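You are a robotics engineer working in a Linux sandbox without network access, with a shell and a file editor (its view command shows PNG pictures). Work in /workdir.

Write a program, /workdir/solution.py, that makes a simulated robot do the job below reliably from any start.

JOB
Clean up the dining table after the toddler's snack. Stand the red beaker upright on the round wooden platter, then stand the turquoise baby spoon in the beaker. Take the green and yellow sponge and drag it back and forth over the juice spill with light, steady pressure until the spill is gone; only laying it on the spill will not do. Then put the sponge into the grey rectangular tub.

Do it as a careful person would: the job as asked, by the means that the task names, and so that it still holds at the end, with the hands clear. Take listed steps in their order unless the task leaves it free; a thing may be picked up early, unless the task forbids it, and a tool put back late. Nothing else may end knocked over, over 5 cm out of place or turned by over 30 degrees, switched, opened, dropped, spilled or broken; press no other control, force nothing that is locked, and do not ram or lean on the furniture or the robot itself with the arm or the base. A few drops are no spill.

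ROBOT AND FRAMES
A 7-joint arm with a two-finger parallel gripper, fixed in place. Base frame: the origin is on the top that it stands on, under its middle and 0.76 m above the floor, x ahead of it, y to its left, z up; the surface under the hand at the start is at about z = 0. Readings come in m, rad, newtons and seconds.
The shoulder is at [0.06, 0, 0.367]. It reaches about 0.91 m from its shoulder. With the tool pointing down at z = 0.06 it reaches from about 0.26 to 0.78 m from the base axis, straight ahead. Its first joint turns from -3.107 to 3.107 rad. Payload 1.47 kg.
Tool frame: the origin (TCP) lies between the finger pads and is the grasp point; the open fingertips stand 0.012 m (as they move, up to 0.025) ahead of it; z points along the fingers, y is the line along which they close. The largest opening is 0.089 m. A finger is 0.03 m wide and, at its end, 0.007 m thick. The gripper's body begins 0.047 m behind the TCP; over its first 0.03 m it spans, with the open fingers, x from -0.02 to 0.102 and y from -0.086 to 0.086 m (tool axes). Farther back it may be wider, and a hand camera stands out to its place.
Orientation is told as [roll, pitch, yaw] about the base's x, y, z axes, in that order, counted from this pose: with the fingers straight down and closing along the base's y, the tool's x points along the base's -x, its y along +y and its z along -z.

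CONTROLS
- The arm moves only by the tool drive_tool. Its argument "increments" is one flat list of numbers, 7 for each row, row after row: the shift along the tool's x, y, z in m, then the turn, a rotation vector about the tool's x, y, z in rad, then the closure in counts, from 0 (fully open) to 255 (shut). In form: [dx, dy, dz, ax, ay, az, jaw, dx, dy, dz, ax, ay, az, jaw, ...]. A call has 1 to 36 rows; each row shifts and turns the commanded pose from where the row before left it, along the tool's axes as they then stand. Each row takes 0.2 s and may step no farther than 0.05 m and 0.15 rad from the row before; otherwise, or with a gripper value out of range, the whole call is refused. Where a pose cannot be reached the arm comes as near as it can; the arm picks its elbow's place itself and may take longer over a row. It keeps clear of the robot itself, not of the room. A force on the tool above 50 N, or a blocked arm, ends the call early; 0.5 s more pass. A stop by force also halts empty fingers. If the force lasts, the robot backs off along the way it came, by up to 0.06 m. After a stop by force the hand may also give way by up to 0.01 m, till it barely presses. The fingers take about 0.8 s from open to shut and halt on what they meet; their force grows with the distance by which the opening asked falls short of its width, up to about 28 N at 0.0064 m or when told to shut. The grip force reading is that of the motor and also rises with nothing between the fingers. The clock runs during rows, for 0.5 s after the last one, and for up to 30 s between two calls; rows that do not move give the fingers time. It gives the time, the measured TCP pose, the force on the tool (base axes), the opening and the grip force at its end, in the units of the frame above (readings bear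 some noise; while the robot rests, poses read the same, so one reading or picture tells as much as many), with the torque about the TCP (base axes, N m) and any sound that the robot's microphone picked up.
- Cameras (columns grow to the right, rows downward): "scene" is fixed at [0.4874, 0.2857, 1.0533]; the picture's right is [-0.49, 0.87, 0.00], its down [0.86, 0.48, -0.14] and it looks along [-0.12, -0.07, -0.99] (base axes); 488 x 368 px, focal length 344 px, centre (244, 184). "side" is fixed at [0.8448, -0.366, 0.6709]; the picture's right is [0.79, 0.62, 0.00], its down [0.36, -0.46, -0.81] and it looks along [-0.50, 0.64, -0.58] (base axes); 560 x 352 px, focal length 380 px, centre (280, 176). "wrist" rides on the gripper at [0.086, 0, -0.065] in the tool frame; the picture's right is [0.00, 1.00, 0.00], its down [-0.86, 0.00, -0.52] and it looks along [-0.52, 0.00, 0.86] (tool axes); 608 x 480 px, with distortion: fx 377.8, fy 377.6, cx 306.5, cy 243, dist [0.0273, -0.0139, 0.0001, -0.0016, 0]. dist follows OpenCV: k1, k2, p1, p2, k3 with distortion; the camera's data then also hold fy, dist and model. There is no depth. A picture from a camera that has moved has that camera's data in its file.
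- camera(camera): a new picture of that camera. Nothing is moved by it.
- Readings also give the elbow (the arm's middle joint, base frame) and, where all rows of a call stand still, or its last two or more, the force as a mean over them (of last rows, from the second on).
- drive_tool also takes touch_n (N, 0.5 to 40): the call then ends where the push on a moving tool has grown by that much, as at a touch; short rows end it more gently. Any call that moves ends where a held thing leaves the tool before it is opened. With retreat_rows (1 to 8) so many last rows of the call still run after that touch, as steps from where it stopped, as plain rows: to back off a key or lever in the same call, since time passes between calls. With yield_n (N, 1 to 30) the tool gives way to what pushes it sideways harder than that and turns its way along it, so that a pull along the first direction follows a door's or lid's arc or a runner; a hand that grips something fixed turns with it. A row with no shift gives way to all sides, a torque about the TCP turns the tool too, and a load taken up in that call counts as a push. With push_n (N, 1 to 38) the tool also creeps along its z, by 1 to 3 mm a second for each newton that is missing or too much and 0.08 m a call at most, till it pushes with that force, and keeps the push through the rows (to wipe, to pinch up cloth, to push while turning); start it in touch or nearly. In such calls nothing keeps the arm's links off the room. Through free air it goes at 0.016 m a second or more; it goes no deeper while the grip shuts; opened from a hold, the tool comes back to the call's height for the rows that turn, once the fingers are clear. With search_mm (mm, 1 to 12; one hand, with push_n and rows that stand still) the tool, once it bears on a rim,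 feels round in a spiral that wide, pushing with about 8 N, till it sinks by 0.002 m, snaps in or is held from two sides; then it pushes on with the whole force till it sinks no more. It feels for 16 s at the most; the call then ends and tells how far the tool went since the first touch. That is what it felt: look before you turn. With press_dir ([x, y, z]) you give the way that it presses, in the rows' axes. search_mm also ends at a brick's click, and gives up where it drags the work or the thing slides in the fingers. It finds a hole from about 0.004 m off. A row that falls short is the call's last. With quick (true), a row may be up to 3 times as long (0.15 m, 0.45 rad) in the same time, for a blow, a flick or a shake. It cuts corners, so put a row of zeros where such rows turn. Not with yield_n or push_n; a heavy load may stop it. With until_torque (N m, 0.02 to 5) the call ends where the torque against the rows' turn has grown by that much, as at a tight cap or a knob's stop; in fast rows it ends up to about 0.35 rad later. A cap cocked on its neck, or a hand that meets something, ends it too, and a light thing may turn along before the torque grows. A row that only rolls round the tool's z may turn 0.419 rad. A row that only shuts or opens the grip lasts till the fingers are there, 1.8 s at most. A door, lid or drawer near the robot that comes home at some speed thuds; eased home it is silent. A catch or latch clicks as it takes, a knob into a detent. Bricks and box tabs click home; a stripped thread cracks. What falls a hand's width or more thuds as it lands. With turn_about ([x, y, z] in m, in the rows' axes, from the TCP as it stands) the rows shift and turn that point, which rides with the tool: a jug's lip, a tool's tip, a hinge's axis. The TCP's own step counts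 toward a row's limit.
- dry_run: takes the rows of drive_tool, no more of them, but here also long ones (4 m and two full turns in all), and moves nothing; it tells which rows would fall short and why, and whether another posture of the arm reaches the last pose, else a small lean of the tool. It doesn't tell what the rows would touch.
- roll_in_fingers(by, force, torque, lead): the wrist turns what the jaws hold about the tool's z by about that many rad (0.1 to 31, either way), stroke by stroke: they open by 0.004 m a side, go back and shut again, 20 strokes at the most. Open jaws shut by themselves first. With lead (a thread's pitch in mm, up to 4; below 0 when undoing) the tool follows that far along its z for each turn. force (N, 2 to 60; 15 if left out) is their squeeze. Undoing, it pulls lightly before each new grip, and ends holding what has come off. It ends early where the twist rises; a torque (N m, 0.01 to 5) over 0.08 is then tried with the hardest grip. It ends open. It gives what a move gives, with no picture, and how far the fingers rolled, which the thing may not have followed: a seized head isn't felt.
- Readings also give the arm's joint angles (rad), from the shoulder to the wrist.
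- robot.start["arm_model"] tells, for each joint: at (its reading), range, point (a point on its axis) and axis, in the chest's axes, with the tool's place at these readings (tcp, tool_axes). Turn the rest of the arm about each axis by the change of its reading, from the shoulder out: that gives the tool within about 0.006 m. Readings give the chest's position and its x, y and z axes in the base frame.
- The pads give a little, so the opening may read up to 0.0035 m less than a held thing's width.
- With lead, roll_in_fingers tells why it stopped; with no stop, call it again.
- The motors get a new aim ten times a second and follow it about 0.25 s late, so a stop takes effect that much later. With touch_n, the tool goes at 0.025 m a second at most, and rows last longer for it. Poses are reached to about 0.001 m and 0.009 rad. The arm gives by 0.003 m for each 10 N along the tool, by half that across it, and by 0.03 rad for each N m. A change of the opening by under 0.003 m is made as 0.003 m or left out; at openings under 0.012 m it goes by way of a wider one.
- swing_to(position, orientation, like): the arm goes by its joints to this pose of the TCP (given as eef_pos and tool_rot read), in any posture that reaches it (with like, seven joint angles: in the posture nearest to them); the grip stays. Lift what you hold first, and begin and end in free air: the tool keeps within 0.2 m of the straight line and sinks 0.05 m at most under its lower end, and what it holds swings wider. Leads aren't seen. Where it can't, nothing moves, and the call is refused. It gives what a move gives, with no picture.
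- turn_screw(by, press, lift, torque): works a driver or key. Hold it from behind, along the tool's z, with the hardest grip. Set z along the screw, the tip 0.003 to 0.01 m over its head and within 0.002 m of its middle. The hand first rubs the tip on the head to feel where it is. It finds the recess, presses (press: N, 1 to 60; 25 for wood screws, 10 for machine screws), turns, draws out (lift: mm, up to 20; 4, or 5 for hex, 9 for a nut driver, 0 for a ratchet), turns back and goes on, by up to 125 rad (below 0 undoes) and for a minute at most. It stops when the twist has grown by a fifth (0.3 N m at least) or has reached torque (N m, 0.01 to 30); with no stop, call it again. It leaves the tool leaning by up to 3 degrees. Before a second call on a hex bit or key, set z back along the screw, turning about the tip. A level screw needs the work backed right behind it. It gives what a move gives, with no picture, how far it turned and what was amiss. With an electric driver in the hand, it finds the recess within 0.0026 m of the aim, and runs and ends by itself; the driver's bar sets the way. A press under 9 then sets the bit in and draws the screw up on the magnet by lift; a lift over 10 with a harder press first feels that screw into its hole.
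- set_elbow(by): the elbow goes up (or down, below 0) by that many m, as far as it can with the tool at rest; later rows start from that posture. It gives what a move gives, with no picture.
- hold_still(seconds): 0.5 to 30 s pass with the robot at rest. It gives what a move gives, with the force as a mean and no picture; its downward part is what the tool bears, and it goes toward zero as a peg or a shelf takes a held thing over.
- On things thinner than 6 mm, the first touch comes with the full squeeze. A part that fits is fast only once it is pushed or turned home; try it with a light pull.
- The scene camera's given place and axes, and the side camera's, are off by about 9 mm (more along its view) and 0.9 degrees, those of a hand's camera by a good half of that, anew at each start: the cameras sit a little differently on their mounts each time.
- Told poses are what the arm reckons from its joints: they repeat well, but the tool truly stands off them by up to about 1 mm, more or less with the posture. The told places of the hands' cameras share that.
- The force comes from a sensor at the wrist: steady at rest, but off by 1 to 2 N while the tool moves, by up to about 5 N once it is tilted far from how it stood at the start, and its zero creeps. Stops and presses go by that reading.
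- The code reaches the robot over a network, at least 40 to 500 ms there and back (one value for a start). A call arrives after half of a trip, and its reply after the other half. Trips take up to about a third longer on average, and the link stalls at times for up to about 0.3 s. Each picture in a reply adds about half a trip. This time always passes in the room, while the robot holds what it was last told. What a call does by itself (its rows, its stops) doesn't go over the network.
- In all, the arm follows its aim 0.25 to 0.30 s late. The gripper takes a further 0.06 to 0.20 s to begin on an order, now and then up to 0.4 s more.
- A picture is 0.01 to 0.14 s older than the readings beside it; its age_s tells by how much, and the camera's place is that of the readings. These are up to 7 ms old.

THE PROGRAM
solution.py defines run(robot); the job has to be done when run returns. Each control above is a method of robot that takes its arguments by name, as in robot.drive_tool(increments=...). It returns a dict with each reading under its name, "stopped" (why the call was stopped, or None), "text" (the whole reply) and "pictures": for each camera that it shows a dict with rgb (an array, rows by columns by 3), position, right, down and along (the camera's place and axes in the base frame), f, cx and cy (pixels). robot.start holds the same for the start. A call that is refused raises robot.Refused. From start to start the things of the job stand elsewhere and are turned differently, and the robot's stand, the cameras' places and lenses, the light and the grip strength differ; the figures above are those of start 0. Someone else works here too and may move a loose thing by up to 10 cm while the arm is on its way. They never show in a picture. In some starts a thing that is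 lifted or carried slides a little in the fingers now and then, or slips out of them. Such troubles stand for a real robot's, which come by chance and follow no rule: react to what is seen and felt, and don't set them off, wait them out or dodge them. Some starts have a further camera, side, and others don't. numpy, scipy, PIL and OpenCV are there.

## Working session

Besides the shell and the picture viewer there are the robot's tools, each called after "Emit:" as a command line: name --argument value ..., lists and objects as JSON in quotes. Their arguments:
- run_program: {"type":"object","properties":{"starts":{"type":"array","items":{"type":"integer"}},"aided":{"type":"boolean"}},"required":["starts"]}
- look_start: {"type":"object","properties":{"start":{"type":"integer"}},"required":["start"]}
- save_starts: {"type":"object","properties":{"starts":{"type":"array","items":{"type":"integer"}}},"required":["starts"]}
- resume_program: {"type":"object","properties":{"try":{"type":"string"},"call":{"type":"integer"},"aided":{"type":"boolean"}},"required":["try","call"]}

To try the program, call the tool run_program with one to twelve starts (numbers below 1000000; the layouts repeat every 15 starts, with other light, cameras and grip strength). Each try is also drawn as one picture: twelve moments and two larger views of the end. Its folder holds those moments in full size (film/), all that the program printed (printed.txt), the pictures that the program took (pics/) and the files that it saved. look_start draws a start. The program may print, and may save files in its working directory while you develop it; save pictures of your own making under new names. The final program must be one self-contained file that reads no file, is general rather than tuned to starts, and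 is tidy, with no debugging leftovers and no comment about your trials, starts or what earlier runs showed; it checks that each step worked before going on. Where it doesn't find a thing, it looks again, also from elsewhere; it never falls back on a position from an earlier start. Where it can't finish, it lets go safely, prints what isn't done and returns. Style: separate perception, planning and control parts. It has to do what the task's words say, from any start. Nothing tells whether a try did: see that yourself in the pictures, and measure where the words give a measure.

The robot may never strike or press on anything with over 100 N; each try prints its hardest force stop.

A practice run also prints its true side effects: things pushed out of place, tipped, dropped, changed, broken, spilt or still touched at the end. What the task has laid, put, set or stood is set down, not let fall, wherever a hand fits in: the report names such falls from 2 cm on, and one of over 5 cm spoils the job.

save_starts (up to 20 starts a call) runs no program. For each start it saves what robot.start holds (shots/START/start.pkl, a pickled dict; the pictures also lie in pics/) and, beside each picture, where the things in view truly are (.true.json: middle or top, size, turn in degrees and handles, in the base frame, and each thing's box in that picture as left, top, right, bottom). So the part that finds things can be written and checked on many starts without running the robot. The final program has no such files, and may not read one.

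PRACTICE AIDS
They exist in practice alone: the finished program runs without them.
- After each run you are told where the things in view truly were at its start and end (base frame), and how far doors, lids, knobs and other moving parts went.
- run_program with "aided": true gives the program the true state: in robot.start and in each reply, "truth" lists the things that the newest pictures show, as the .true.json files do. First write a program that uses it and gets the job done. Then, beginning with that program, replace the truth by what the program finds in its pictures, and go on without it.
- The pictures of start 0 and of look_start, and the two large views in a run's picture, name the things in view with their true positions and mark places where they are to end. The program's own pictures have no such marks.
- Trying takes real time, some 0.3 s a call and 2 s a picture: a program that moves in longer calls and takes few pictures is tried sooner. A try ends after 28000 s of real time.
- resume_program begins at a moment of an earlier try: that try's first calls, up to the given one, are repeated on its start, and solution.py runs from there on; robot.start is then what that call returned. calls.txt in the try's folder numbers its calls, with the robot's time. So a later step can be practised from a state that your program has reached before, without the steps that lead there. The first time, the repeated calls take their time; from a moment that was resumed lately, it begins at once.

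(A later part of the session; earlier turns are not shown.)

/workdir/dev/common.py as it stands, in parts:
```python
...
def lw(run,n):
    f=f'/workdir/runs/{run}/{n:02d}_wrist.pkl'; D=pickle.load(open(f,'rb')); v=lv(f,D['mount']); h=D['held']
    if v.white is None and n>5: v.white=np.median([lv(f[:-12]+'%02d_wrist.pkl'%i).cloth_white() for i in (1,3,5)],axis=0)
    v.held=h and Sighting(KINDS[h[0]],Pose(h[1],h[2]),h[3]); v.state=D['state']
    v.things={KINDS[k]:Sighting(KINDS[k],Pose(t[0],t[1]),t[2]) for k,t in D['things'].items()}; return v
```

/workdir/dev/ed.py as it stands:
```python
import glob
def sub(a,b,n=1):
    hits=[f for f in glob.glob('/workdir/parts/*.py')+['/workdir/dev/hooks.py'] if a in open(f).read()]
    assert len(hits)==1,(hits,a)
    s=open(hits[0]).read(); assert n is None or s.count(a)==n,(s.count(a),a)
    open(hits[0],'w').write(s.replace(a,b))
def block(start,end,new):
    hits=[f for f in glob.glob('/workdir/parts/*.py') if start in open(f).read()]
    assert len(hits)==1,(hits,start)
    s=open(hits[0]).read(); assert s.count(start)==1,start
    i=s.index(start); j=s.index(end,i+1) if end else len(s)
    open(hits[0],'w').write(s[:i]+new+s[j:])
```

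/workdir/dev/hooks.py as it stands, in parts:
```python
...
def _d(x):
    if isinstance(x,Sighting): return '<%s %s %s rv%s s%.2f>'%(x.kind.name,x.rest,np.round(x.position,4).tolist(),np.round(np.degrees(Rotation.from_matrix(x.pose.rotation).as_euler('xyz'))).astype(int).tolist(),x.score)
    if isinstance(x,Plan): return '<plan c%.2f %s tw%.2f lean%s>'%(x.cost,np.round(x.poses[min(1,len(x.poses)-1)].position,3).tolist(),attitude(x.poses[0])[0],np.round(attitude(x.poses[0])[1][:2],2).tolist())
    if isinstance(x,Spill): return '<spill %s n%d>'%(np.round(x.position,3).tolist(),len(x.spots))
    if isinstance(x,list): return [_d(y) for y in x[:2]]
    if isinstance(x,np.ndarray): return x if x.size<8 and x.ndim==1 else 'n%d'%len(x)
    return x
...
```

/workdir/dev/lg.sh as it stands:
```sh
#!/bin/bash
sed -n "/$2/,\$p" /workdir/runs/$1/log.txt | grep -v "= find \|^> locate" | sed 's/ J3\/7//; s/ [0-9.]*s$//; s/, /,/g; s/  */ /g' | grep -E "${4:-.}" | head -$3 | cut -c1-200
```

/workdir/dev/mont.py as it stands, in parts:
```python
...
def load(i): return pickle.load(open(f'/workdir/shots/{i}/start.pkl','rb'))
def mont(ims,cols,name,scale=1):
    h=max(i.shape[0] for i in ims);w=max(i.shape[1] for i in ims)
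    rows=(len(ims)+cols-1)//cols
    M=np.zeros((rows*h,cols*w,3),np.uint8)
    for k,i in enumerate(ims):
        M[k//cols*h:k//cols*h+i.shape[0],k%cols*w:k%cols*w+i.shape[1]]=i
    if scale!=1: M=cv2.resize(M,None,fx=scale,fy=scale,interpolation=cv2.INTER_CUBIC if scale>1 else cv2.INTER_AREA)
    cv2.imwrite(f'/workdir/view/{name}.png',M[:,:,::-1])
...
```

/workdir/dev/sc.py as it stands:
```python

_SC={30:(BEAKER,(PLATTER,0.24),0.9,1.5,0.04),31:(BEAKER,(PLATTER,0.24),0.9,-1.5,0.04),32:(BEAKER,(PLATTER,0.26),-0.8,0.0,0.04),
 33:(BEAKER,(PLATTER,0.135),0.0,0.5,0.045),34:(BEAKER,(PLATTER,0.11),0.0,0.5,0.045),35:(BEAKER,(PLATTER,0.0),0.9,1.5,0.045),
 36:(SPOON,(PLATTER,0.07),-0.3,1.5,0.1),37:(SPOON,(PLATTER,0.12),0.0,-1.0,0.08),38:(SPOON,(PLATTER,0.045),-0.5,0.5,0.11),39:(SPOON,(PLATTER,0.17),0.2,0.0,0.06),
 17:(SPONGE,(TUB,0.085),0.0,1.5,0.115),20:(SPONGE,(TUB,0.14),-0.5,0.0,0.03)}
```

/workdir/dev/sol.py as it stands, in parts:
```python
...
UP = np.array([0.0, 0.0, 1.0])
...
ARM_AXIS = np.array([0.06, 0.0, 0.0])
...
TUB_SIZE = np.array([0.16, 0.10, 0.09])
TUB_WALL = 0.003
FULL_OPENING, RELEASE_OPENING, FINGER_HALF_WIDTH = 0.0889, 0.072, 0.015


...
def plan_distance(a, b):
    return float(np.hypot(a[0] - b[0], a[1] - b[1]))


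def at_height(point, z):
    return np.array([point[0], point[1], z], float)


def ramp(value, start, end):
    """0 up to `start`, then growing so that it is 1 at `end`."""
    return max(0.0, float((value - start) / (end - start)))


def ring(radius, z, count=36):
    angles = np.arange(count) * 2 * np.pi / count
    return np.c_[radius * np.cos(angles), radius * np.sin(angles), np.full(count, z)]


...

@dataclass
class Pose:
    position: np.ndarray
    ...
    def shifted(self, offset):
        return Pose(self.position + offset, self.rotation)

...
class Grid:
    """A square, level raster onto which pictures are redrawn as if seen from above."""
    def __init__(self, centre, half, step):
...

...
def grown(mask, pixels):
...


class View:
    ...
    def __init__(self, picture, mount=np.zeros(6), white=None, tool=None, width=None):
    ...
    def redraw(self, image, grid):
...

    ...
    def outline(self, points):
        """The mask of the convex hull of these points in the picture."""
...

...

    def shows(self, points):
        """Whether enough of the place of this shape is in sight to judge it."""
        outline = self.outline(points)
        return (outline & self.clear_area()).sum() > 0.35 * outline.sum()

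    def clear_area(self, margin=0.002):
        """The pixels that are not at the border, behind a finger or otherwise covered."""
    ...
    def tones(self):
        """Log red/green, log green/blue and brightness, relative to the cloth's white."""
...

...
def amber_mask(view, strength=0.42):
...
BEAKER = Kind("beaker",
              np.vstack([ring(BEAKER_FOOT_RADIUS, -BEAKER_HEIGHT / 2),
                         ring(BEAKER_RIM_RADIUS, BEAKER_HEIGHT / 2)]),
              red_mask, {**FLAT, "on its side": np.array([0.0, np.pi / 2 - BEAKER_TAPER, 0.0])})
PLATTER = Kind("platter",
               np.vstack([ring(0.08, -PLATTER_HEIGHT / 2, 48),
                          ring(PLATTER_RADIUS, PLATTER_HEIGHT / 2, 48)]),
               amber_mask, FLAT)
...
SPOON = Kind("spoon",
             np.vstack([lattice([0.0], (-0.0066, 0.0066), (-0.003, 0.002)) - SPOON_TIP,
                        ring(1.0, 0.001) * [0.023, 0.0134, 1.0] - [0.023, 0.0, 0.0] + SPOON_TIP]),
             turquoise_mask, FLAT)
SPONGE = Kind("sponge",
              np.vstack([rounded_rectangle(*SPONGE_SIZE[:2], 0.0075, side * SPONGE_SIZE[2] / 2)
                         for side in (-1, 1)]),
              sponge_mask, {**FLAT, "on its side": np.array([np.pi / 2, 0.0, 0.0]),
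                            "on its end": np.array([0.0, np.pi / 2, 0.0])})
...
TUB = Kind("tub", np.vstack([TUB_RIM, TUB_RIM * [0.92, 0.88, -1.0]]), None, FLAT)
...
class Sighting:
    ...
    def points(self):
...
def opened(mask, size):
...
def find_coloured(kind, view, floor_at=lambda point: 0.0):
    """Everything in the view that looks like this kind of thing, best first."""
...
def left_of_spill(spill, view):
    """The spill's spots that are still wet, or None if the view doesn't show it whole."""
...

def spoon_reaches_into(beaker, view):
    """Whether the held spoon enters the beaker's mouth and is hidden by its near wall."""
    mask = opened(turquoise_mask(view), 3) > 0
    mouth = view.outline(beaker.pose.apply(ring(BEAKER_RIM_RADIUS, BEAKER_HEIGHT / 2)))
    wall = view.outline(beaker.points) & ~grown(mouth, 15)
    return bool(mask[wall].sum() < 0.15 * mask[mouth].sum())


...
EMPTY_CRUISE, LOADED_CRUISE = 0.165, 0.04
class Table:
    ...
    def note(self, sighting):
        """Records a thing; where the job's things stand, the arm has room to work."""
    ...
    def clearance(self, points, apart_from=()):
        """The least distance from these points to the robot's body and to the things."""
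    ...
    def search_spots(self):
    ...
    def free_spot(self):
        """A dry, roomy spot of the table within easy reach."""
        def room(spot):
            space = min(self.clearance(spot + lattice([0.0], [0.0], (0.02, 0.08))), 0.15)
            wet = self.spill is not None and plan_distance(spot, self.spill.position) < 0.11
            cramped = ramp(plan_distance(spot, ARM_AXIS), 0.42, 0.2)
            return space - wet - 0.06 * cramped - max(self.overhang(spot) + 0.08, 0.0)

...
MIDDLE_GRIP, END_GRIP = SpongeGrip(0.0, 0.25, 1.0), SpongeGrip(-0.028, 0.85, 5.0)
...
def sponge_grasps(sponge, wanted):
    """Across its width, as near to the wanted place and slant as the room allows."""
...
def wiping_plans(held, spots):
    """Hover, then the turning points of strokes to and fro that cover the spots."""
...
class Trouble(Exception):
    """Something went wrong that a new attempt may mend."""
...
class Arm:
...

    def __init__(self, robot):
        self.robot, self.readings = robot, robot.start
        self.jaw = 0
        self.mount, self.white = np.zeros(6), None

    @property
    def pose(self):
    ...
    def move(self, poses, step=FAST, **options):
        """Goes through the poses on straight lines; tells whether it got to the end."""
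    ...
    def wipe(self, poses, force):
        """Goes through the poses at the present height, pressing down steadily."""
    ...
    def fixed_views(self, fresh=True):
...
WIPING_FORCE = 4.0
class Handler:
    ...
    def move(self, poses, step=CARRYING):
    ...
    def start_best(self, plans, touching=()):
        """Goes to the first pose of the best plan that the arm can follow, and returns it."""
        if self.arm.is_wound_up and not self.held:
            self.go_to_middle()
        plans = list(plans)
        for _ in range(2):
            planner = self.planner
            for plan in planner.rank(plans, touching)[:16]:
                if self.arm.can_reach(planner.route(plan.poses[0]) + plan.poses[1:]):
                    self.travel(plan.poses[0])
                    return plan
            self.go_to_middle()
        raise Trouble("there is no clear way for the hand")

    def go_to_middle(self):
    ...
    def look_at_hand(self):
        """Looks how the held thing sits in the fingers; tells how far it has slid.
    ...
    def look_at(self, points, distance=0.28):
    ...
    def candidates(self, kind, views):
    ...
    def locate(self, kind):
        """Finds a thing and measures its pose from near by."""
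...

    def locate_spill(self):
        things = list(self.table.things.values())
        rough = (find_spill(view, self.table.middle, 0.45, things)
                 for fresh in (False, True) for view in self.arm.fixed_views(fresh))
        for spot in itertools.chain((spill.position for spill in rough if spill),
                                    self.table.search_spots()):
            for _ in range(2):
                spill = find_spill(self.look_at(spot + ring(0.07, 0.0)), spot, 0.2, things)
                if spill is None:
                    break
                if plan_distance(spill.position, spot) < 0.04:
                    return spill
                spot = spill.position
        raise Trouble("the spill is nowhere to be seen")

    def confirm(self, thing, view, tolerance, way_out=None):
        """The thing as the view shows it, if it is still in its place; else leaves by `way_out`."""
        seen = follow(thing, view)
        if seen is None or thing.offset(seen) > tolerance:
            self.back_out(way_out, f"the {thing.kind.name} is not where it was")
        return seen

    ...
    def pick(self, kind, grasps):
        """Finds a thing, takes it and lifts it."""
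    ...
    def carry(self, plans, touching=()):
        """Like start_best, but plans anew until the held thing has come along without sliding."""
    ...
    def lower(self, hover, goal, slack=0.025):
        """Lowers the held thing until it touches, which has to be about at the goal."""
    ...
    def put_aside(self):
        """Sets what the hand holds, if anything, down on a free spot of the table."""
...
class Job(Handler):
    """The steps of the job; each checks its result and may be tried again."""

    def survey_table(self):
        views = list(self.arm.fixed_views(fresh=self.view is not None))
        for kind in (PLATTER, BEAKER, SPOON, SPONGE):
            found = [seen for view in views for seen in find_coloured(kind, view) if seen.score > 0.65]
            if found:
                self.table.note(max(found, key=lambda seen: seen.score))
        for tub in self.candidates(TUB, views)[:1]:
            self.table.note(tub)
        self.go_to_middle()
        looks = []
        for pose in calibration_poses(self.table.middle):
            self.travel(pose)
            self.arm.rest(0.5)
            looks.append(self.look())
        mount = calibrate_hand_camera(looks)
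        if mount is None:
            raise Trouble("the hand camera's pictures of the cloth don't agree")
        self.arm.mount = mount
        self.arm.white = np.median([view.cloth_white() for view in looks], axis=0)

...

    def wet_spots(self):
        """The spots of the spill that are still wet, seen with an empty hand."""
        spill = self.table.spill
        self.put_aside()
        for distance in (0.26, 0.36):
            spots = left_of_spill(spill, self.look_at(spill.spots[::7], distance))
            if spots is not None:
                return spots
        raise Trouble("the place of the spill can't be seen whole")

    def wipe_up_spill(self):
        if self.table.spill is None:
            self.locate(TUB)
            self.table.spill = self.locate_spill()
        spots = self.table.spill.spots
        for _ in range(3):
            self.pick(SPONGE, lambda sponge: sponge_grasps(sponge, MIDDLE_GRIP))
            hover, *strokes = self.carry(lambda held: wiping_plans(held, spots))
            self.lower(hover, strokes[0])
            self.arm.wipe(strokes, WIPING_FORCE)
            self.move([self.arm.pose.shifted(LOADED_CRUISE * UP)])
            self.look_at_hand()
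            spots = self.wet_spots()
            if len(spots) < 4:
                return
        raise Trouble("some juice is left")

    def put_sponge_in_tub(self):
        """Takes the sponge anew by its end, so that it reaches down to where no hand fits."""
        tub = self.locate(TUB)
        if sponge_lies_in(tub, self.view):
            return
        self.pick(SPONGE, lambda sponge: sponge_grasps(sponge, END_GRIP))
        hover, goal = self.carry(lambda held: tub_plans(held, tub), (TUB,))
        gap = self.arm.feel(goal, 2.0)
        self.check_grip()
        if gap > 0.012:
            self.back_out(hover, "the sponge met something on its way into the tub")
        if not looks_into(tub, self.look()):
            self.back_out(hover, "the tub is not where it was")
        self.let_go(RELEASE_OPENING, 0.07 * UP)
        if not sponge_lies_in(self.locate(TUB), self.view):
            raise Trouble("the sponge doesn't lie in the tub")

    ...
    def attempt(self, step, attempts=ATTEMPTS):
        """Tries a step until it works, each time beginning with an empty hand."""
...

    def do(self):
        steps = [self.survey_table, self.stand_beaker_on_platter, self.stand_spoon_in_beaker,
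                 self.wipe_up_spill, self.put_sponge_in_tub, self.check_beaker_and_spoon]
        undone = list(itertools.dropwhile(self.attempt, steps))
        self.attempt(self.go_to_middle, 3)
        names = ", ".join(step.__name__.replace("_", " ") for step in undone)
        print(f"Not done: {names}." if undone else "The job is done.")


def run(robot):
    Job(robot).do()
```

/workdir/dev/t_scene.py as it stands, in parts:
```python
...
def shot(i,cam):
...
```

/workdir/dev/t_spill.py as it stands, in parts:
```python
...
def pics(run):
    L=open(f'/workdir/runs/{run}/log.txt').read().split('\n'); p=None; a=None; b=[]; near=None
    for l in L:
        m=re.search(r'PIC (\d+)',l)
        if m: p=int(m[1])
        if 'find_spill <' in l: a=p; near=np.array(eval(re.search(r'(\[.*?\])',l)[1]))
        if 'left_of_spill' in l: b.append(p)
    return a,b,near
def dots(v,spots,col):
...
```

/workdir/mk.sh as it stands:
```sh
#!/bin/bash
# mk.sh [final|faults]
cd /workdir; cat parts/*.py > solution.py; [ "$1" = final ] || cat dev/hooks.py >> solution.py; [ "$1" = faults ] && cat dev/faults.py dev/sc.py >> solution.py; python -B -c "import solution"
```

View /workdir/view/a.png

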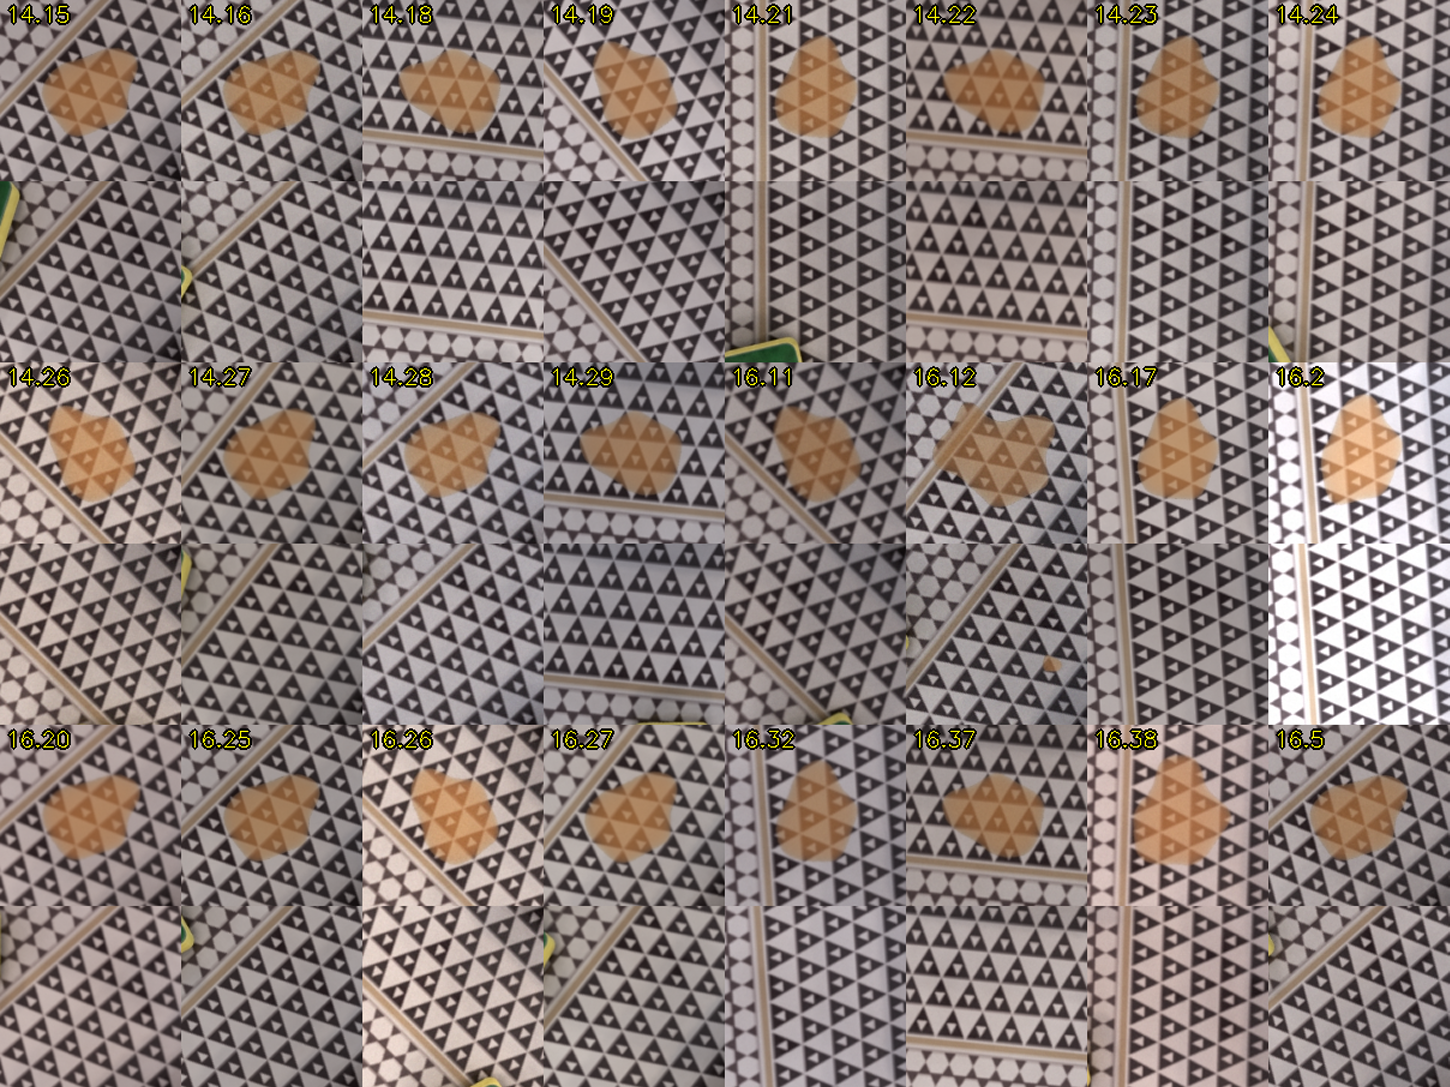

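```bash
cd /workdir/dev && cat > t_spill3.py <<'EOF'
from t_spill import *
import multiprocessing as mp
def one(a):
    r,n=a; v=lw(r,n); out=[]
    g=Grid(v.aim,0.15,0.002)
    base=v.clear_area()
    for t in v.things.values(): base&=~grown(v.outline(t.points),25)
    tint=v.redraw(v.tones[0]+v.tones[1],g)
    for th,k in ((0.16,5),(0.2,5),(0.3,3)):
        wet=opened(v.redraw(amber_mask(v,th)&base,g)>0.5,k)
        l,c=ndimage.label(wet); s=[(int((l==i).sum()),round(float(np.median(tint[l==i])),2)) for i in range(1,c+1)]
        s=[x for x in s if x[0]<200]
        out.append((len(s),max(s,default=0),max([x[1] for x in s],default=0)))
        if th==0.16: im=dots(v,g.points[wet>0],(255,0,0))
    return r,n,out,im
if __name__=='__main__':
    A=[(f'016_start{s}',n) for s in (2,12,26,38) for n in (1,4)]+[('016_start12',n) for n in (38,45,52,109)]
    ims=[]
    for r,n,out,im in map(one,A): print(r,n,out); ims.append(lab(im,f'{r} {n}'))
    mont(ims,4,'a',0.6)
EOF
python t_spill3.py
```

```text
016_start2 1 [(1, (105, 0.45), 0.45), (1, (105, 0.45), 0.45), (1, (103, 0.45), 0.45)]
016_start2 4 [(0, 0, 0), (0, 0, 0), (2, (19, 0.38), 0.38)]
016_start12 1 [(0, 0, 0), (0, 0, 0), (0, 0, 0)]
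016_start12 4 [(2, (77, 0.52), 0.52), (2, (75, 0.52), 0.52), (2, (74, 0.53), 0.53)]
016_start26 1 [(0, 0, 0), (0, 0, 0), (1, (8, 0.33), 0.33)]
016_start26 4 [(0, 0, 0), (0, 0, 0), (0, 0, 0)]
016_start38 1 [(1, (143, 0.48), 0.48), (1, (138, 0.48), 0.48), (1, (183, 0.48), 0.48)]
016_start38 4 [(0, 0, 0), (0, 0, 0), (0, 0, 0)]
016_start12 38 [(1, (33, 0.41), 0.41), (1, (30, 0.45), 0.45), (1, (30, 0.45), 0.45)]
016_start12 45 [(1, (37, 0.43), 0.43), (1, (37, 0.43), 0.43), (1, (28, 0.5), 0.5)]
016_start12 52 [(1, (41, 0.39), 0.39), (1, (32, 0.43), 0.43), (1, (31, 0.45), 0.45)]
016_start12 109 [(0, 0, 0), (0, 0, 0), (0, 0, 0)]
```

View /workdir/view/a.png

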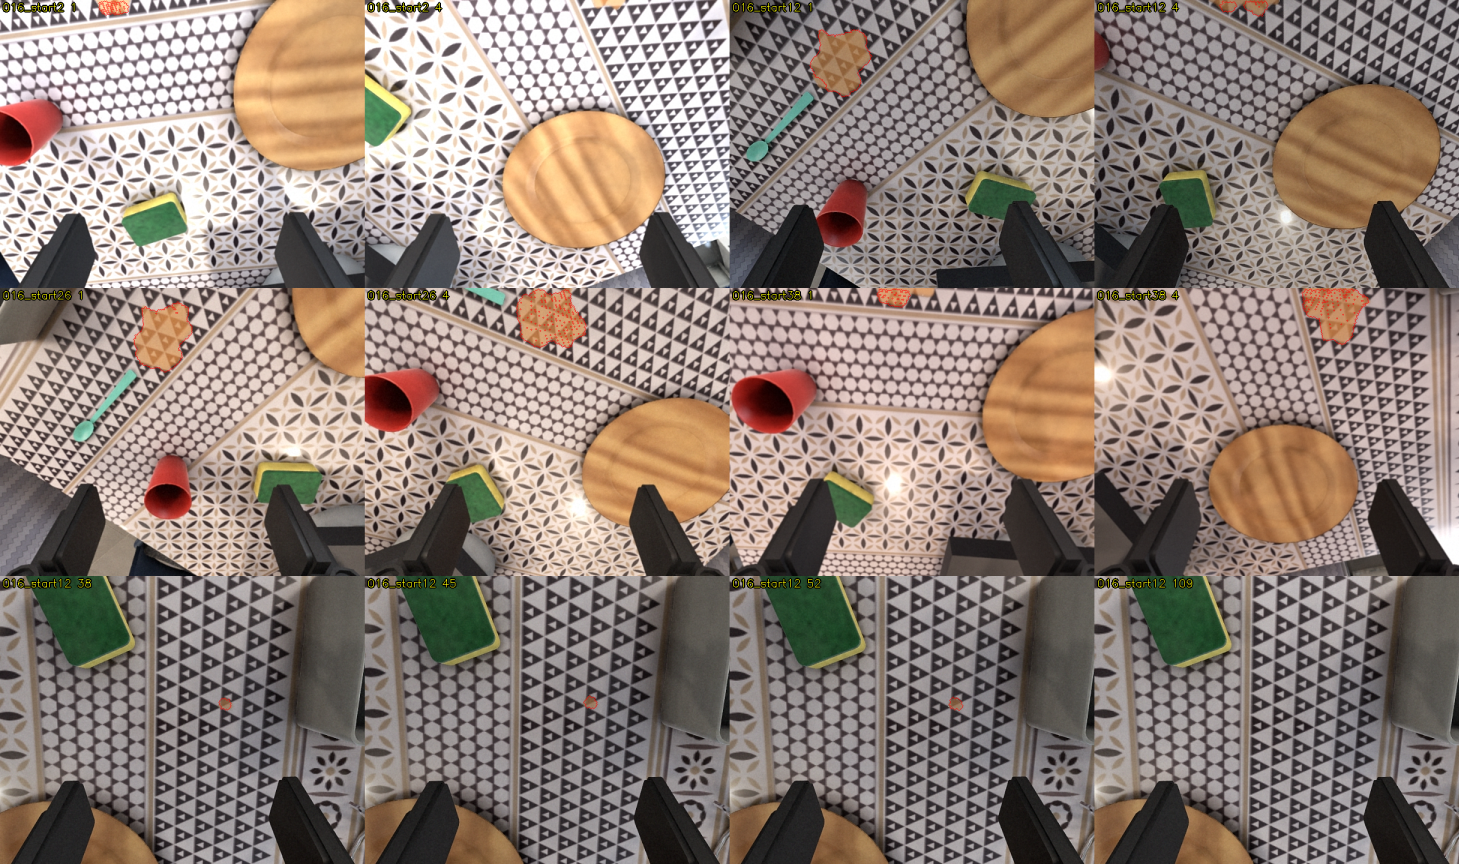

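```bash
cd /workdir/dev && cat > e.py <<'EOF'
from ed import *
block('''@dataclass
class Spill:''','def spoon_reaches_into','''def amber_cells(view, grid, strength, things):
    """The cells of the bare table that show an amber tint of this strength."""
    mask = amber_mask(view, strength) & view.clear_area()
    for thing in things:
        mask &= ~grown(view.outline(thing.points), 4 if view.tool is None else 20)
    return view.redraw(mask, grid) > 0.5


def find_spill(view, near, radius, things):
    """The middle of the amber film on the cloth that is nearest to this spot, or None."""
    grid = Grid(at_height(near, 0.0), radius + 0.06, 0.002)
    tint = view.redraw(view.tones[0] + view.tones[1], grid)
    least = 0.34 if view.tool is None else 0.26
    wet = ndimage.binary_closing(amber_cells(view, grid, least, things), iterations=2)
    labels, count = ndimage.label(opened(wet, 9))
    patches = [labels == label for label in range(1, count + 1)]
    middles = [grid.points[cells].mean(axis=0) for cells in patches
               if 0.0006 < cells.sum() * grid.step ** 2 < 0.02
               and least + 0.08 < np.median(tint[cells]) < 1.1]
    return min((middle for middle in middles if plan_distance(middle, near) < radius),
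               key=lambda middle: plan_distance(middle, near), default=None)


def wet_spots(view, spill, things):
    """The wet spots at and around the spill, without the narrow tan lines of the cloth."""
    grid = Grid(spill, SPILL_RADIUS, 0.002)
    spots = grid.points[opened(amber_cells(view, grid, 0.2, things), 5) > 0]
    return spots[np.linalg.norm(spots - spill, axis=1) < SPILL_RADIUS]


''')
sub('''TUB_WALL = 0.003
''','''TUB_WALL = 0.003
SPILL_RADIUS = 0.1  # with room for what the sponge pushes aside
''')
sub('''            wet = self.spill is not None and plan_distance(spot, self.spill.position) < 0.11
''','''            wet = 0.0 if self.spill is None else ramp(plan_distance(spot, self.spill), 0.15, 0.0)
''')
block('    def locate_spill(self):','    def confirm(self','''    def spill_guesses(self, views):
        found = (find_spill(view, self.table.middle, 0.45, self.table.things.values())
                 for view in views)
        return (spill for spill in found if spill is not None)

    def locate_spill(self):
        """Finds the spill and tells its wet spots as seen from near by."""
        things, known = self.table.things.values(), self.table.spill
        for spot in itertools.chain([] if known is None else [known],
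                                    self.spill_guesses(self.arm.fixed_views()),
                                    self.table.search_spots()):
            for _ in range(2):
                spill = find_spill(self.look_at(spot + ring(0.07, 0.0)), spot, 0.2, things)
                if spill is None:
                    break
                if plan_distance(spill, spot) < 0.04:
                    self.table.spill = spill
                    return wet_spots(self.view, spill, things)
                spot = spill
        raise Trouble("the spill is nowhere to be seen")

''')
sub('''        self.go_to_middle()
        looks = []
''','''        self.table.spill = next(self.spill_guesses(views), None)
        self.go_to_middle()
        looks = []
''')
block('    def wet_spots(self):','    def put_sponge_in_tub','''    def wipe_up_spill(self):
        if self.wet is None:
            self.locate(TUB)
            self.wet = self.locate_spill()
        self.pick(SPONGE, lambda sponge: sponge_grasps(sponge, MIDDLE_GRIP))
        hover, *strokes = self.carry(lambda held: wiping_plans(held, self.wet))
        self.lower(hover, strokes[0])
        self.arm.wipe(strokes, WIPING_FORCE)
        self.move([self.arm.pose.shifted(LOADED_CRUISE * UP)])
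        self.look_at_hand()
        self.put_aside()
        view = self.look_at(self.table.spill + ring(0.07, 0.0))
        self.wet = wet_spots(view, self.table.spill, self.table.things.values())
        if len(self.wet):
            raise Trouble("some juice is left")

''')
sub('''    def survey_table(self):''','''    def __init__(self, robot):
        super().__init__(robot)
        self.wet = None

    def survey_table(self):''')
block('    def do(self):','''

def run(robot):
    Job(robot).do()''','''    def do(self):
        undone = [self.stand_beaker_on_platter, self.stand_spoon_in_beaker, self.wipe_up_spill,
                  self.put_sponge_in_tub, self.check_beaker_and_spoon]
        if self.attempt(self.survey_table):
            undone = [step for step in undone if not self.attempt(step)]
        self.attempt(self.go_to_middle, 3)
        names = ", ".join(step.__name__.replace("_", " ") for step in undone)
        print(f"Not done: {names}." if undone else "The job is done.")
''')
sub("""    if isinstance(x,Spill): return '<spill %s n%d>'%(np.round(x.position,3).tolist(),len(x.spots))
""","")
sub("'left_of_spill'","'wet_spots'")
EOF
python e.py && cd .. && ./mk.sh && cat dev/t_scene.py
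```

```text
from t_find import *
def shot(i,cam):
    s=load(i)
    if cam not in s['pictures']: return None
    v=View(s['pictures'][cam]); v.T={}
    for c in s['pictures']:
        v.T.update({t['name']:t for t in json.load(open(f'/workdir/shots/{i}/pics/000_{c}.true.json'))['things']})
    return v
if __name__=='__main__':
  for cam in ('scene','side'):
    for i in range(40):
        v=shot(i,cam)
        if v is None: continue
        o=[];t=time.time()
        for k in (BEAKER,PLATTER,SPOON,SPONGE):
            f=find_coloured(k,v)
            o.append('%-28s'%(' '.join('%.0f/%.0f/%.2f%s'%(*err(s,v.T),s.score,'' if s.rest=='flat' else 'S') for s in f[:2]) if TN[k.name] in v.T else '?'))
        print(cam,'%2d'%i,*o,'%.1f'%(time.time()-t))
```

```bash
cd /workdir/dev && cat > e.py <<'EOF'
from ed import *
sub('''        view = self.look_at(self.table.spill + ring(0.07, 0.0))
        self.wet = wet_spots(view, self.table.spill, self.table.things.values())
''','''        self.wet = self.left_of_spill()
''')
sub('''    def confirm(self''','''    def left_of_spill(self):
        spill = self.table.spill
        for distance in (0.28, 0.38):
            view = self.look_at(spill + ring(0.07, 0.0), distance)
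            if view.shows(spill + ring(0.06, 0.0), 0.98):
                return wet_spots(view, spill, self.table.things.values())
        raise Trouble("the place of the spill can't be seen whole")

    def confirm(self''')
sub('def shows(self, points):','def shows(self, points, share=0.35):')
sub('> 0.35 * outline.sum()','> share * outline.sum()')
EOF
python e.py && cat > t_spill4.py <<'EOF'
from t_scene import *
import multiprocessing as mp,re,os
class Fake: 
    def __init__(s,st): s.start=st
def one(i):
    st=load(i); j=Job(Fake(st)); views=list(j.arm.fixed_views(False)); T=shot(i,'scene').T
    for kind in (PLATTER, BEAKER, SPOON, SPONGE):
        found = [seen for view in views for seen in find_coloured(kind, view) if seen.score > 0.65]
        if found: j.table.note(max(found, key=lambda seen: seen.score))
    for tub in j.candidates(TUB, views)[:1]: j.table.note(tub)
    s=j.table.spill=next(j.spill_guesses(views),None)
    sp=T['baby spoon']; c=np.array(sp['centre']); pl=np.array(T['wooden platter']['centre'])
    f=j.table.free_spot()
    return '%d n%d '%(i,len(j.table.things))+('None' if s is None else 'sp%.0f pl%.0f free: d%.0f r%.0f c%.0f'%(1e3*plan_distance(s,c),1e3*plan_distance(s,pl),1e3*plan_distance(f,s),1e3*plan_distance(f,ARM_AXIS),1e3*j.table.clearance(f+0.02*UP)))
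def two(d):
    r=d.split('/')[-1]; L=open(d+'/log.txt').read().split('\n'); p=0; first=None
    for l in L:
        m=re.search(r'PIC (\d+)',l)
        if m: p=int(m[1])
        if 'find_spill <' in l: a=p; near=np.array(eval(re.search(r'(\[.*?\])',l)[1]))
        if 'left_of_spill' in l and not first: first=p
    v=lw(r,a); s=find_spill(v,near,0.2,v.things.values()); o=[len(wet_spots(v,s,v.things.values()))]
    w=lw(r,first); o+=[len(wet_spots(w,s,w.things.values())),w.shows(s+ring(.06,0),.98)]
    return r[1:3]+'.'+r[9:]+' '+' '.join(map(str,o))
if __name__=='__main__':
    with mp.Pool(os.cpu_count()) as p:
        print(' | '.join(p.map(one,range(40))))
        print(' | '.join(p.map(two,sorted(glob.glob('/workdir/runs/01[46]_*')))))
EOF
nproc; time python t_spill4.py
```

```text
2
0 n5 sp120 pl310 free: d163 r380 c63 | 1 n5 sp122 pl304 free: d168 r320 c58 | 2 n5 sp135 pl296 free: d180 r482 c63 | 3 n5 sp148 pl295 free: d184 r440 c61 | 4 n5 sp144 pl281 free: d193 r425 c60 | 5 n5 sp143 pl288 free: d174 r363 c61 | 6 n5 sp135 pl292 free: d161 r294 c65 | 7 n5 sp139 pl291 free: d217 r436 c60 | 8 n5 sp143 pl284 free: d189 r423 c61 | 9 n5 sp124 pl314 free: d149 r369 c65 | 10 n5 sp135 pl293 free: d153 r391 c63 | 11 n5 sp138 pl297 free: d159 r442 c50 | 12 n5 sp124 pl306 free: d157 r368 c56 | 13 n5 sp121 pl304 free: d158 r395 c63 | 14 n5 sp118 pl310 free: d201 r420 c70 | 15 n5 sp118 pl311 free: d159 r379 c64 | 16 n5 sp142 pl288 free: d153 r325 c47 | 17 n5 sp110 pl318 free: d177 r490 c65 | 18 n5 sp143 pl286 free: d164 r442 c64 | 19 n5 sp138 pl294 free: d210 r425 c63 | 20 n5 sp129 pl301 free: d158 r385 c67 | 21 n5 sp126 pl299 free: d154 r300 c58 | 22 n5 sp144 pl292 free: d202 r469 c65 | 23 n5 sp364 pl142 free: d206 r469 c60 | 24 n5 sp133 pl300 free: d165 r342 c64 | 25 n5 sp134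 pl302 free: d168 r390 c62 | 26 n5 sp113 pl316 free: d164 r431 c57 | 27 n5 sp137 pl289 free: d159 r369 c65 | 28 n5 sp142 pl289 free: d156 r416 c65 | 29 n5 sp157 pl274 free: d193 r414 c66 | 30 n5 sp132 pl291 free: d157 r358 c61 | 31 n5 sp130 pl309 free: d171 r330 c60 | 32 n5 sp132 pl296 free: d201 r459 c63 | 33 n5 sp126 pl298 free: d186 r427 c62 | 34 n5 sp135 pl303 free: d215 r429 c62 | 35 n5 sp139 pl289 free: d157 r386 c68 | 36 n5 sp148 pl276 free: d160 r376 c54 | 37 n5 sp133 pl292 free: d212 r438 c61 | 38 n5 sp136 pl289 free: d165 r438 c61 | 39 n5 sp137 pl296 free: d165 r342 c65
14.15 1008 0 True | 14.16 993 0 True | 14.18 986 0 True | 14.19 989 0 True | 14.21 995 0 True | 14.22 986 0 True | 14.23 1006 0 True | 14.24 995 0 True | 14.26 999 0 True | 14.27 999 0 True | 14.28 984 0 True | 14.29 998 0 True | 16.11 984 0 True | 16.12 1401 37 True | 16.17 980 0 True | 16.2 1040 0 True | 16.20 995 0 True | 16.25 987 0 True | 16.26 992 0 True | 16.27 998 0 True | 16.32 980 0 True | 16.37 994 0 True | 16.38 1242 0 True | 16.5 991 0 True
real	0m38.097s
user	1m14.078s
sys	0m0.770s
```

```bash
cd /workdir/dev && cat > e.py <<'EOF'
from ed import *
sub('4 if view.tool is None else 20)','10 if view.tool is None else 20)')
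EOF
python e.py && python t_spill4.py | sed -E 's/ free[^|]*//g; s/ n5//g; s/ pl[0-9]+//g' | head -1; cd ..; grep -E "^[>!]|PIC|left the" runs/016_start12/log.txt | cut -c1-170 | sed -n 1,48p | grep -v "^> locate"
```

```text
0 sp124| 1 sp127| 2 sp139| 3 sp153| 4 sp144| 5 sp150| 6 sp140| 7 sp146| 8 sp145| 9 sp132| 10 sp138| 11 sp140| 12 sp131| 13 sp125| 14 sp124| 15 sp128| 16 sp148| 17 sp115| 18 sp148| 19 sp141| 20 sp140| 21 sp130| 22 sp150| 23 sp120| 24 sp138| 25 sp137| 26 sp117| 27 sp140| 28 sp144| 29 sp159| 30 sp135| 31 sp138| 32 sp137| 33 sp131| 34 sp141| 35 sp143| 36 sp149| 37 sp138| 38 sp140| 39 sp141
> survey_table
> go_to_middle
   5 PIC 1
   8 PIC 2
   11 PIC 3
   14 PIC 4
   17 PIC 5
> stand_beaker_on_platter
   20 PIC 6
> pick beaker
   23 PIC 7
   26 PIC 8
   28 PIC 9
   30 PIC 10
   33 drive 23 t 48.3 [0.3999, 0.1716, 0.1164] F [0.1, 0.4, 0.0] w 0.0592 0.2 J3/7 -0.5 0.2 0.4 1.2 stopped in row 14: the held thing left the tool
! stand_beaker_on_platter the beaker slipped out of the fingers
> stand_beaker_on_platter
   38 PIC 11
> pick beaker
   41 PIC 12
   44 PIC 13
   46 PIC 14
   48 PIC 15
   52 PIC 16 true in hand [-0.0003, -0.0001, 0.0254] tilt 0
> let_go
   59 PIC 17
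> stand_spoon_in_beaker
   62 PIC 18
> pick spoon
   65 PIC 19
   69 PIC 20
! pick the spoon is not where it was
! stand_spoon_in_beaker the spoon is not where it was
> stand_spoon_in_beaker
   73 PIC 21
> pick spoon
   76 PIC 22
   79 PIC 23
   83 PIC 24
```

```bash
cd /workdir; for s in 37 38 11 2 27; do echo "== $s"; grep -B4 -E "^! (pick|stand_[a-z_]*) .*(not where|missed|slipped)" runs/016_start$s/log.txt | grep -v "^--\|^! stand\|= find" | sed 's/ J3\/7//; s/ [0-9.]*s$//; s/, /,/g; s/  */ /g' | cut -c1-150; done
```

```text
== 37
FAULT spoon [0.1812,-0.3799,0.01] 0
 61 drive 29 t 98.2 [0.1971,-0.3611,0.1732] F [0.4,-0.3,-0.5] w 0.0116 26.9 0.3 0.0 0.6 1.0 
 62 drive 2 t 100 [0.197,-0.3611,0.1733] F [0.3,-0.3,-0.5] w 0.0888 0.1 0.3 0.0 0.6 1.0 
 63 hold_ 0 t 101.7 [0.197,-0.3611,0.1733] F [0.4,-0.3,-0.5] w 0.0888 0 0.3 0.0 0.6 1.0 
 96 drive 8 touch_n=3.0 t 160 [0.3394,-0.3778,0.0377] F [-0.6,-0.1,-0.2] w 0.0344 0.1 -0.2 0.6 1.2 -2.8 
 97 PIC 25
 = follow None
 98 drive 2 t 161.5 [0.3382,-0.378,0.0747] F [-0.2,0.1,0.1] w 0.0344 0.1 -0.2 0.5 1.2 -2.8 
! pick the spoon is not where it was
== 38
 52 drive 8 touch_n=3.0 t 81.2 [0.4914,0.4127,0.0371] F [-1.1,1.4,-0.5] w 0.034 0 0.6 -0.1 0.1 -1.1 
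 53 PIC 16
 = follow <spoon flat [0.4912,0.4083,0.003] rv[0,0,91] s0.88>
 54 drive 2 t 82.6 [0.492,0.4137,0.0751] F [-1.2,1.3,-0.5] w 0.034 0.2 0.6 -0.0 0.2 -1.1 
! pick the spoon is not where it was
FAULT spoon [0.3575,0.1101,0.01] -0.5
 73 drive 20 t 113.8 [0.3544,0.1071,0.2272] F [0.4,1.0,-1.3] w 0.0124 28.2 0.7 -0.2 1.3 -0.3 
 74 drive 2 t 115.7 [0.3544,0.1069,0.227] F [0.5,0.9,-1.1] w 0.0888 0 0.7 -0.2 1.3 -0.3 
 75 hold_ 0 t 117.3 [0.3545,0.1069,0.227] F [0.4,1.0,-1.2] w 0.0888 0.1 0.7 -0.2 1.3 -0.3 
 98 PIC 27
 = follow_in_hand None
 99 drive 2 t 154.4 [0.2607,0.093,0.0449] F [-0.1,1.2,-0.8] w 0.034 0.1 -2.1 -1.0 0.6 -2.3 
 100 drive 2 t 155.5 [0.2608,0.0931,0.0833] F [-0.5,1.3,-1.4] w 0.034 0 -1.8 -0.8 0.7 -2.4 
! pick the fingers missed the spoon
== 11
 25 drive 9 t 40.7 [0.3397,-0.2011,0.119] F [0.1,-0.3,0.3] w 0.0887 0.1 -0.4 0.1 0.4 -1.5 
 = start_best <plan c0.09 [0.34,-0.201,0.069] tw1.41 lean[0.0,0.0]>
 26 PIC 8
 = follow <beaker flat [0.2936,-0.1608,0.0425] rv[0,0,-2] s0.98>
! pick the beaker is not where it was
 71 PIC 21
 = follow_in_hand <spoon flat [0.0266,0.0,0.0517] rv[-180,-35,0] s0.95>
 72 drive 5 t 112.1 [0.4026,-0.3493,0.0681] F [0.2,-0.2,-0.2] w 0 19.5 -0.1 0.9 0.9 -2.5 stopped in row 5: the held thing left the tool
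 73 hold_ 0 t 113.7 [0.4026,-0.3493,0.068] F [0.5,-0.1,0.0] w 0 19.8 -0.1 0.9 0.9 -2.5 
! pick the spoon slipped out of the fingers
== 2
 = follow_in_hand <spoon flat [0.0267,0.0,0.0516] rv[-180,-35,0] s0.96>
 60 drive 5 t 97.2 [0.6117,0.3237,0.0738] F [0.4,0.2,-0.5] w 0.0125 27.8 0.9 -0.5 0.4 -1.0 
 62 drive 25 t 99.3 [0.5915,0.2847,0.1439] F [0.5,0.1,0.0] w 0 19.9 0.9 -0.5 0.5 -0.8 stopped in row 6: the held thing left the tool
 63 hold_ 0 t 101 [0.5915,0.2847,0.1438] F [0.0,0.2,-0.3] w 0 19.7 0.9 -0.5 0.5 -0.8 
== 27
 25 drive 21 t 40.1 [0.2573,0.3508,0.1195] F [-0.1,0.0,-0.1] w 0.0887 0.1 -0.3 0.1 0.4 1.2 
 = start_best <plan c0.10 [0.257,0.351,0.069] tw-1.32 lean[0.0,0.0]>
 26 PIC 8
 = follow <beaker flat [0.2016,0.337,0.0425] rv[0,0,70] s0.97>
! pick the beaker is not where it was
```

```bash
cd /workdir && ./mk.sh final && awk 'length>100{print FILENAME": "FNR": "$0}' solution.py; python -m pyflakes solution.py 2>&1 | head; python - <<'EOF'
import re,ast,collections
s=open('/workdir/solution.py').read(); t=ast.parse(s)
names=set()
for n in ast.walk(t):
    if isinstance(n,(ast.FunctionDef,ast.ClassDef)): names.add(n.name)
    if isinstance(n,ast.Name) and isinstance(n.ctx,ast.Store): names.add(n.id)
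    if isinstance(n,ast.alias): names.add(n.asname or n.name)
    if isinstance(n,ast.arg): names.add(n.arg)
print([n for n in names if len(re.findall(r'\b'+n+r'\b',s))<2])
EOF
wc solution.py; ls runs/016_start5 | head -50 | tr '\n' ' '; ls runs/016_start5/pics | tail -5
```

```text
solution.py: 843:         corner = np.arccos(min((span ** 2 + FOREARM ** 2 - UPPER_ARM ** 2) / (2 * span * FOREARM), 1))
solution.py: 896:                         + ramp(gap, 0.025, 0.0) ** 2 + ramp(self.table.overhang(rest), 0.0, 0.15) ** 2
solution.py: 1013:         cost = (wanted.importance * (15 * abs(along - wanted.along) + 0.6 * abs(pitch - wanted.pitch))
solution.py: 1163:         return "would fall short" not in self.robot.dry_run(increments=rows.ravel().tolist())["text"]
solution.py: 1303:         return sorted(found, key=lambda seen: max(self.table.overhang(seen.position), 0) - seen.score)
solution.py: 1322:                 if found[0].score > 0.75 and plan_distance(found[0].position, guess.position) < 0.06:
solution.py: 1457:             found = [seen for view in views for seen in find_coloured(kind, view) if seen.score > 0.65]
python3.13: No module named pyflakes
['__matmul__', 'SPOON_THICKNESS']
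 1566  7672 70670 solution.py
01_wrist.pkl 02_wrist.pkl 03_wrist.pkl 04_wrist.pkl 05_wrist.pkl 06_wrist.pkl 07_wrist.pkl 08_wrist.pkl 09_wrist.pkl 10_wrist.pkl 11_wrist.pkl 12_wrist.pkl 13_wrist.pkl 14_wrist.pkl 15_wrist.pkl 16_wrist.pkl 17_wrist.pkl 18_wrist.pkl 19_wrist.pkl 20_wrist.pkl 21_wrist.pkl 22_wrist.pkl 23_wrist.pkl 24_wrist.pkl 25_wrist.pkl 26_wrist.pkl 27_wrist.pkl 28_wrist.pkl 29_wrist.pkl 30_wrist.pkl 31_wrist.pkl 32_wrist.pkl 33_wrist.pkl 34_wrist.pkl 35_wrist.pkl 36_wrist.pkl 37_wrist.pkl 38_wrist.pkl 39_wrist.pkl calls.txt film film.png log.txt pics printed.txt solution.py 154_wrist.png
161_wrist.json
161_wrist.png
164_wrist.json
164_wrist.png
```

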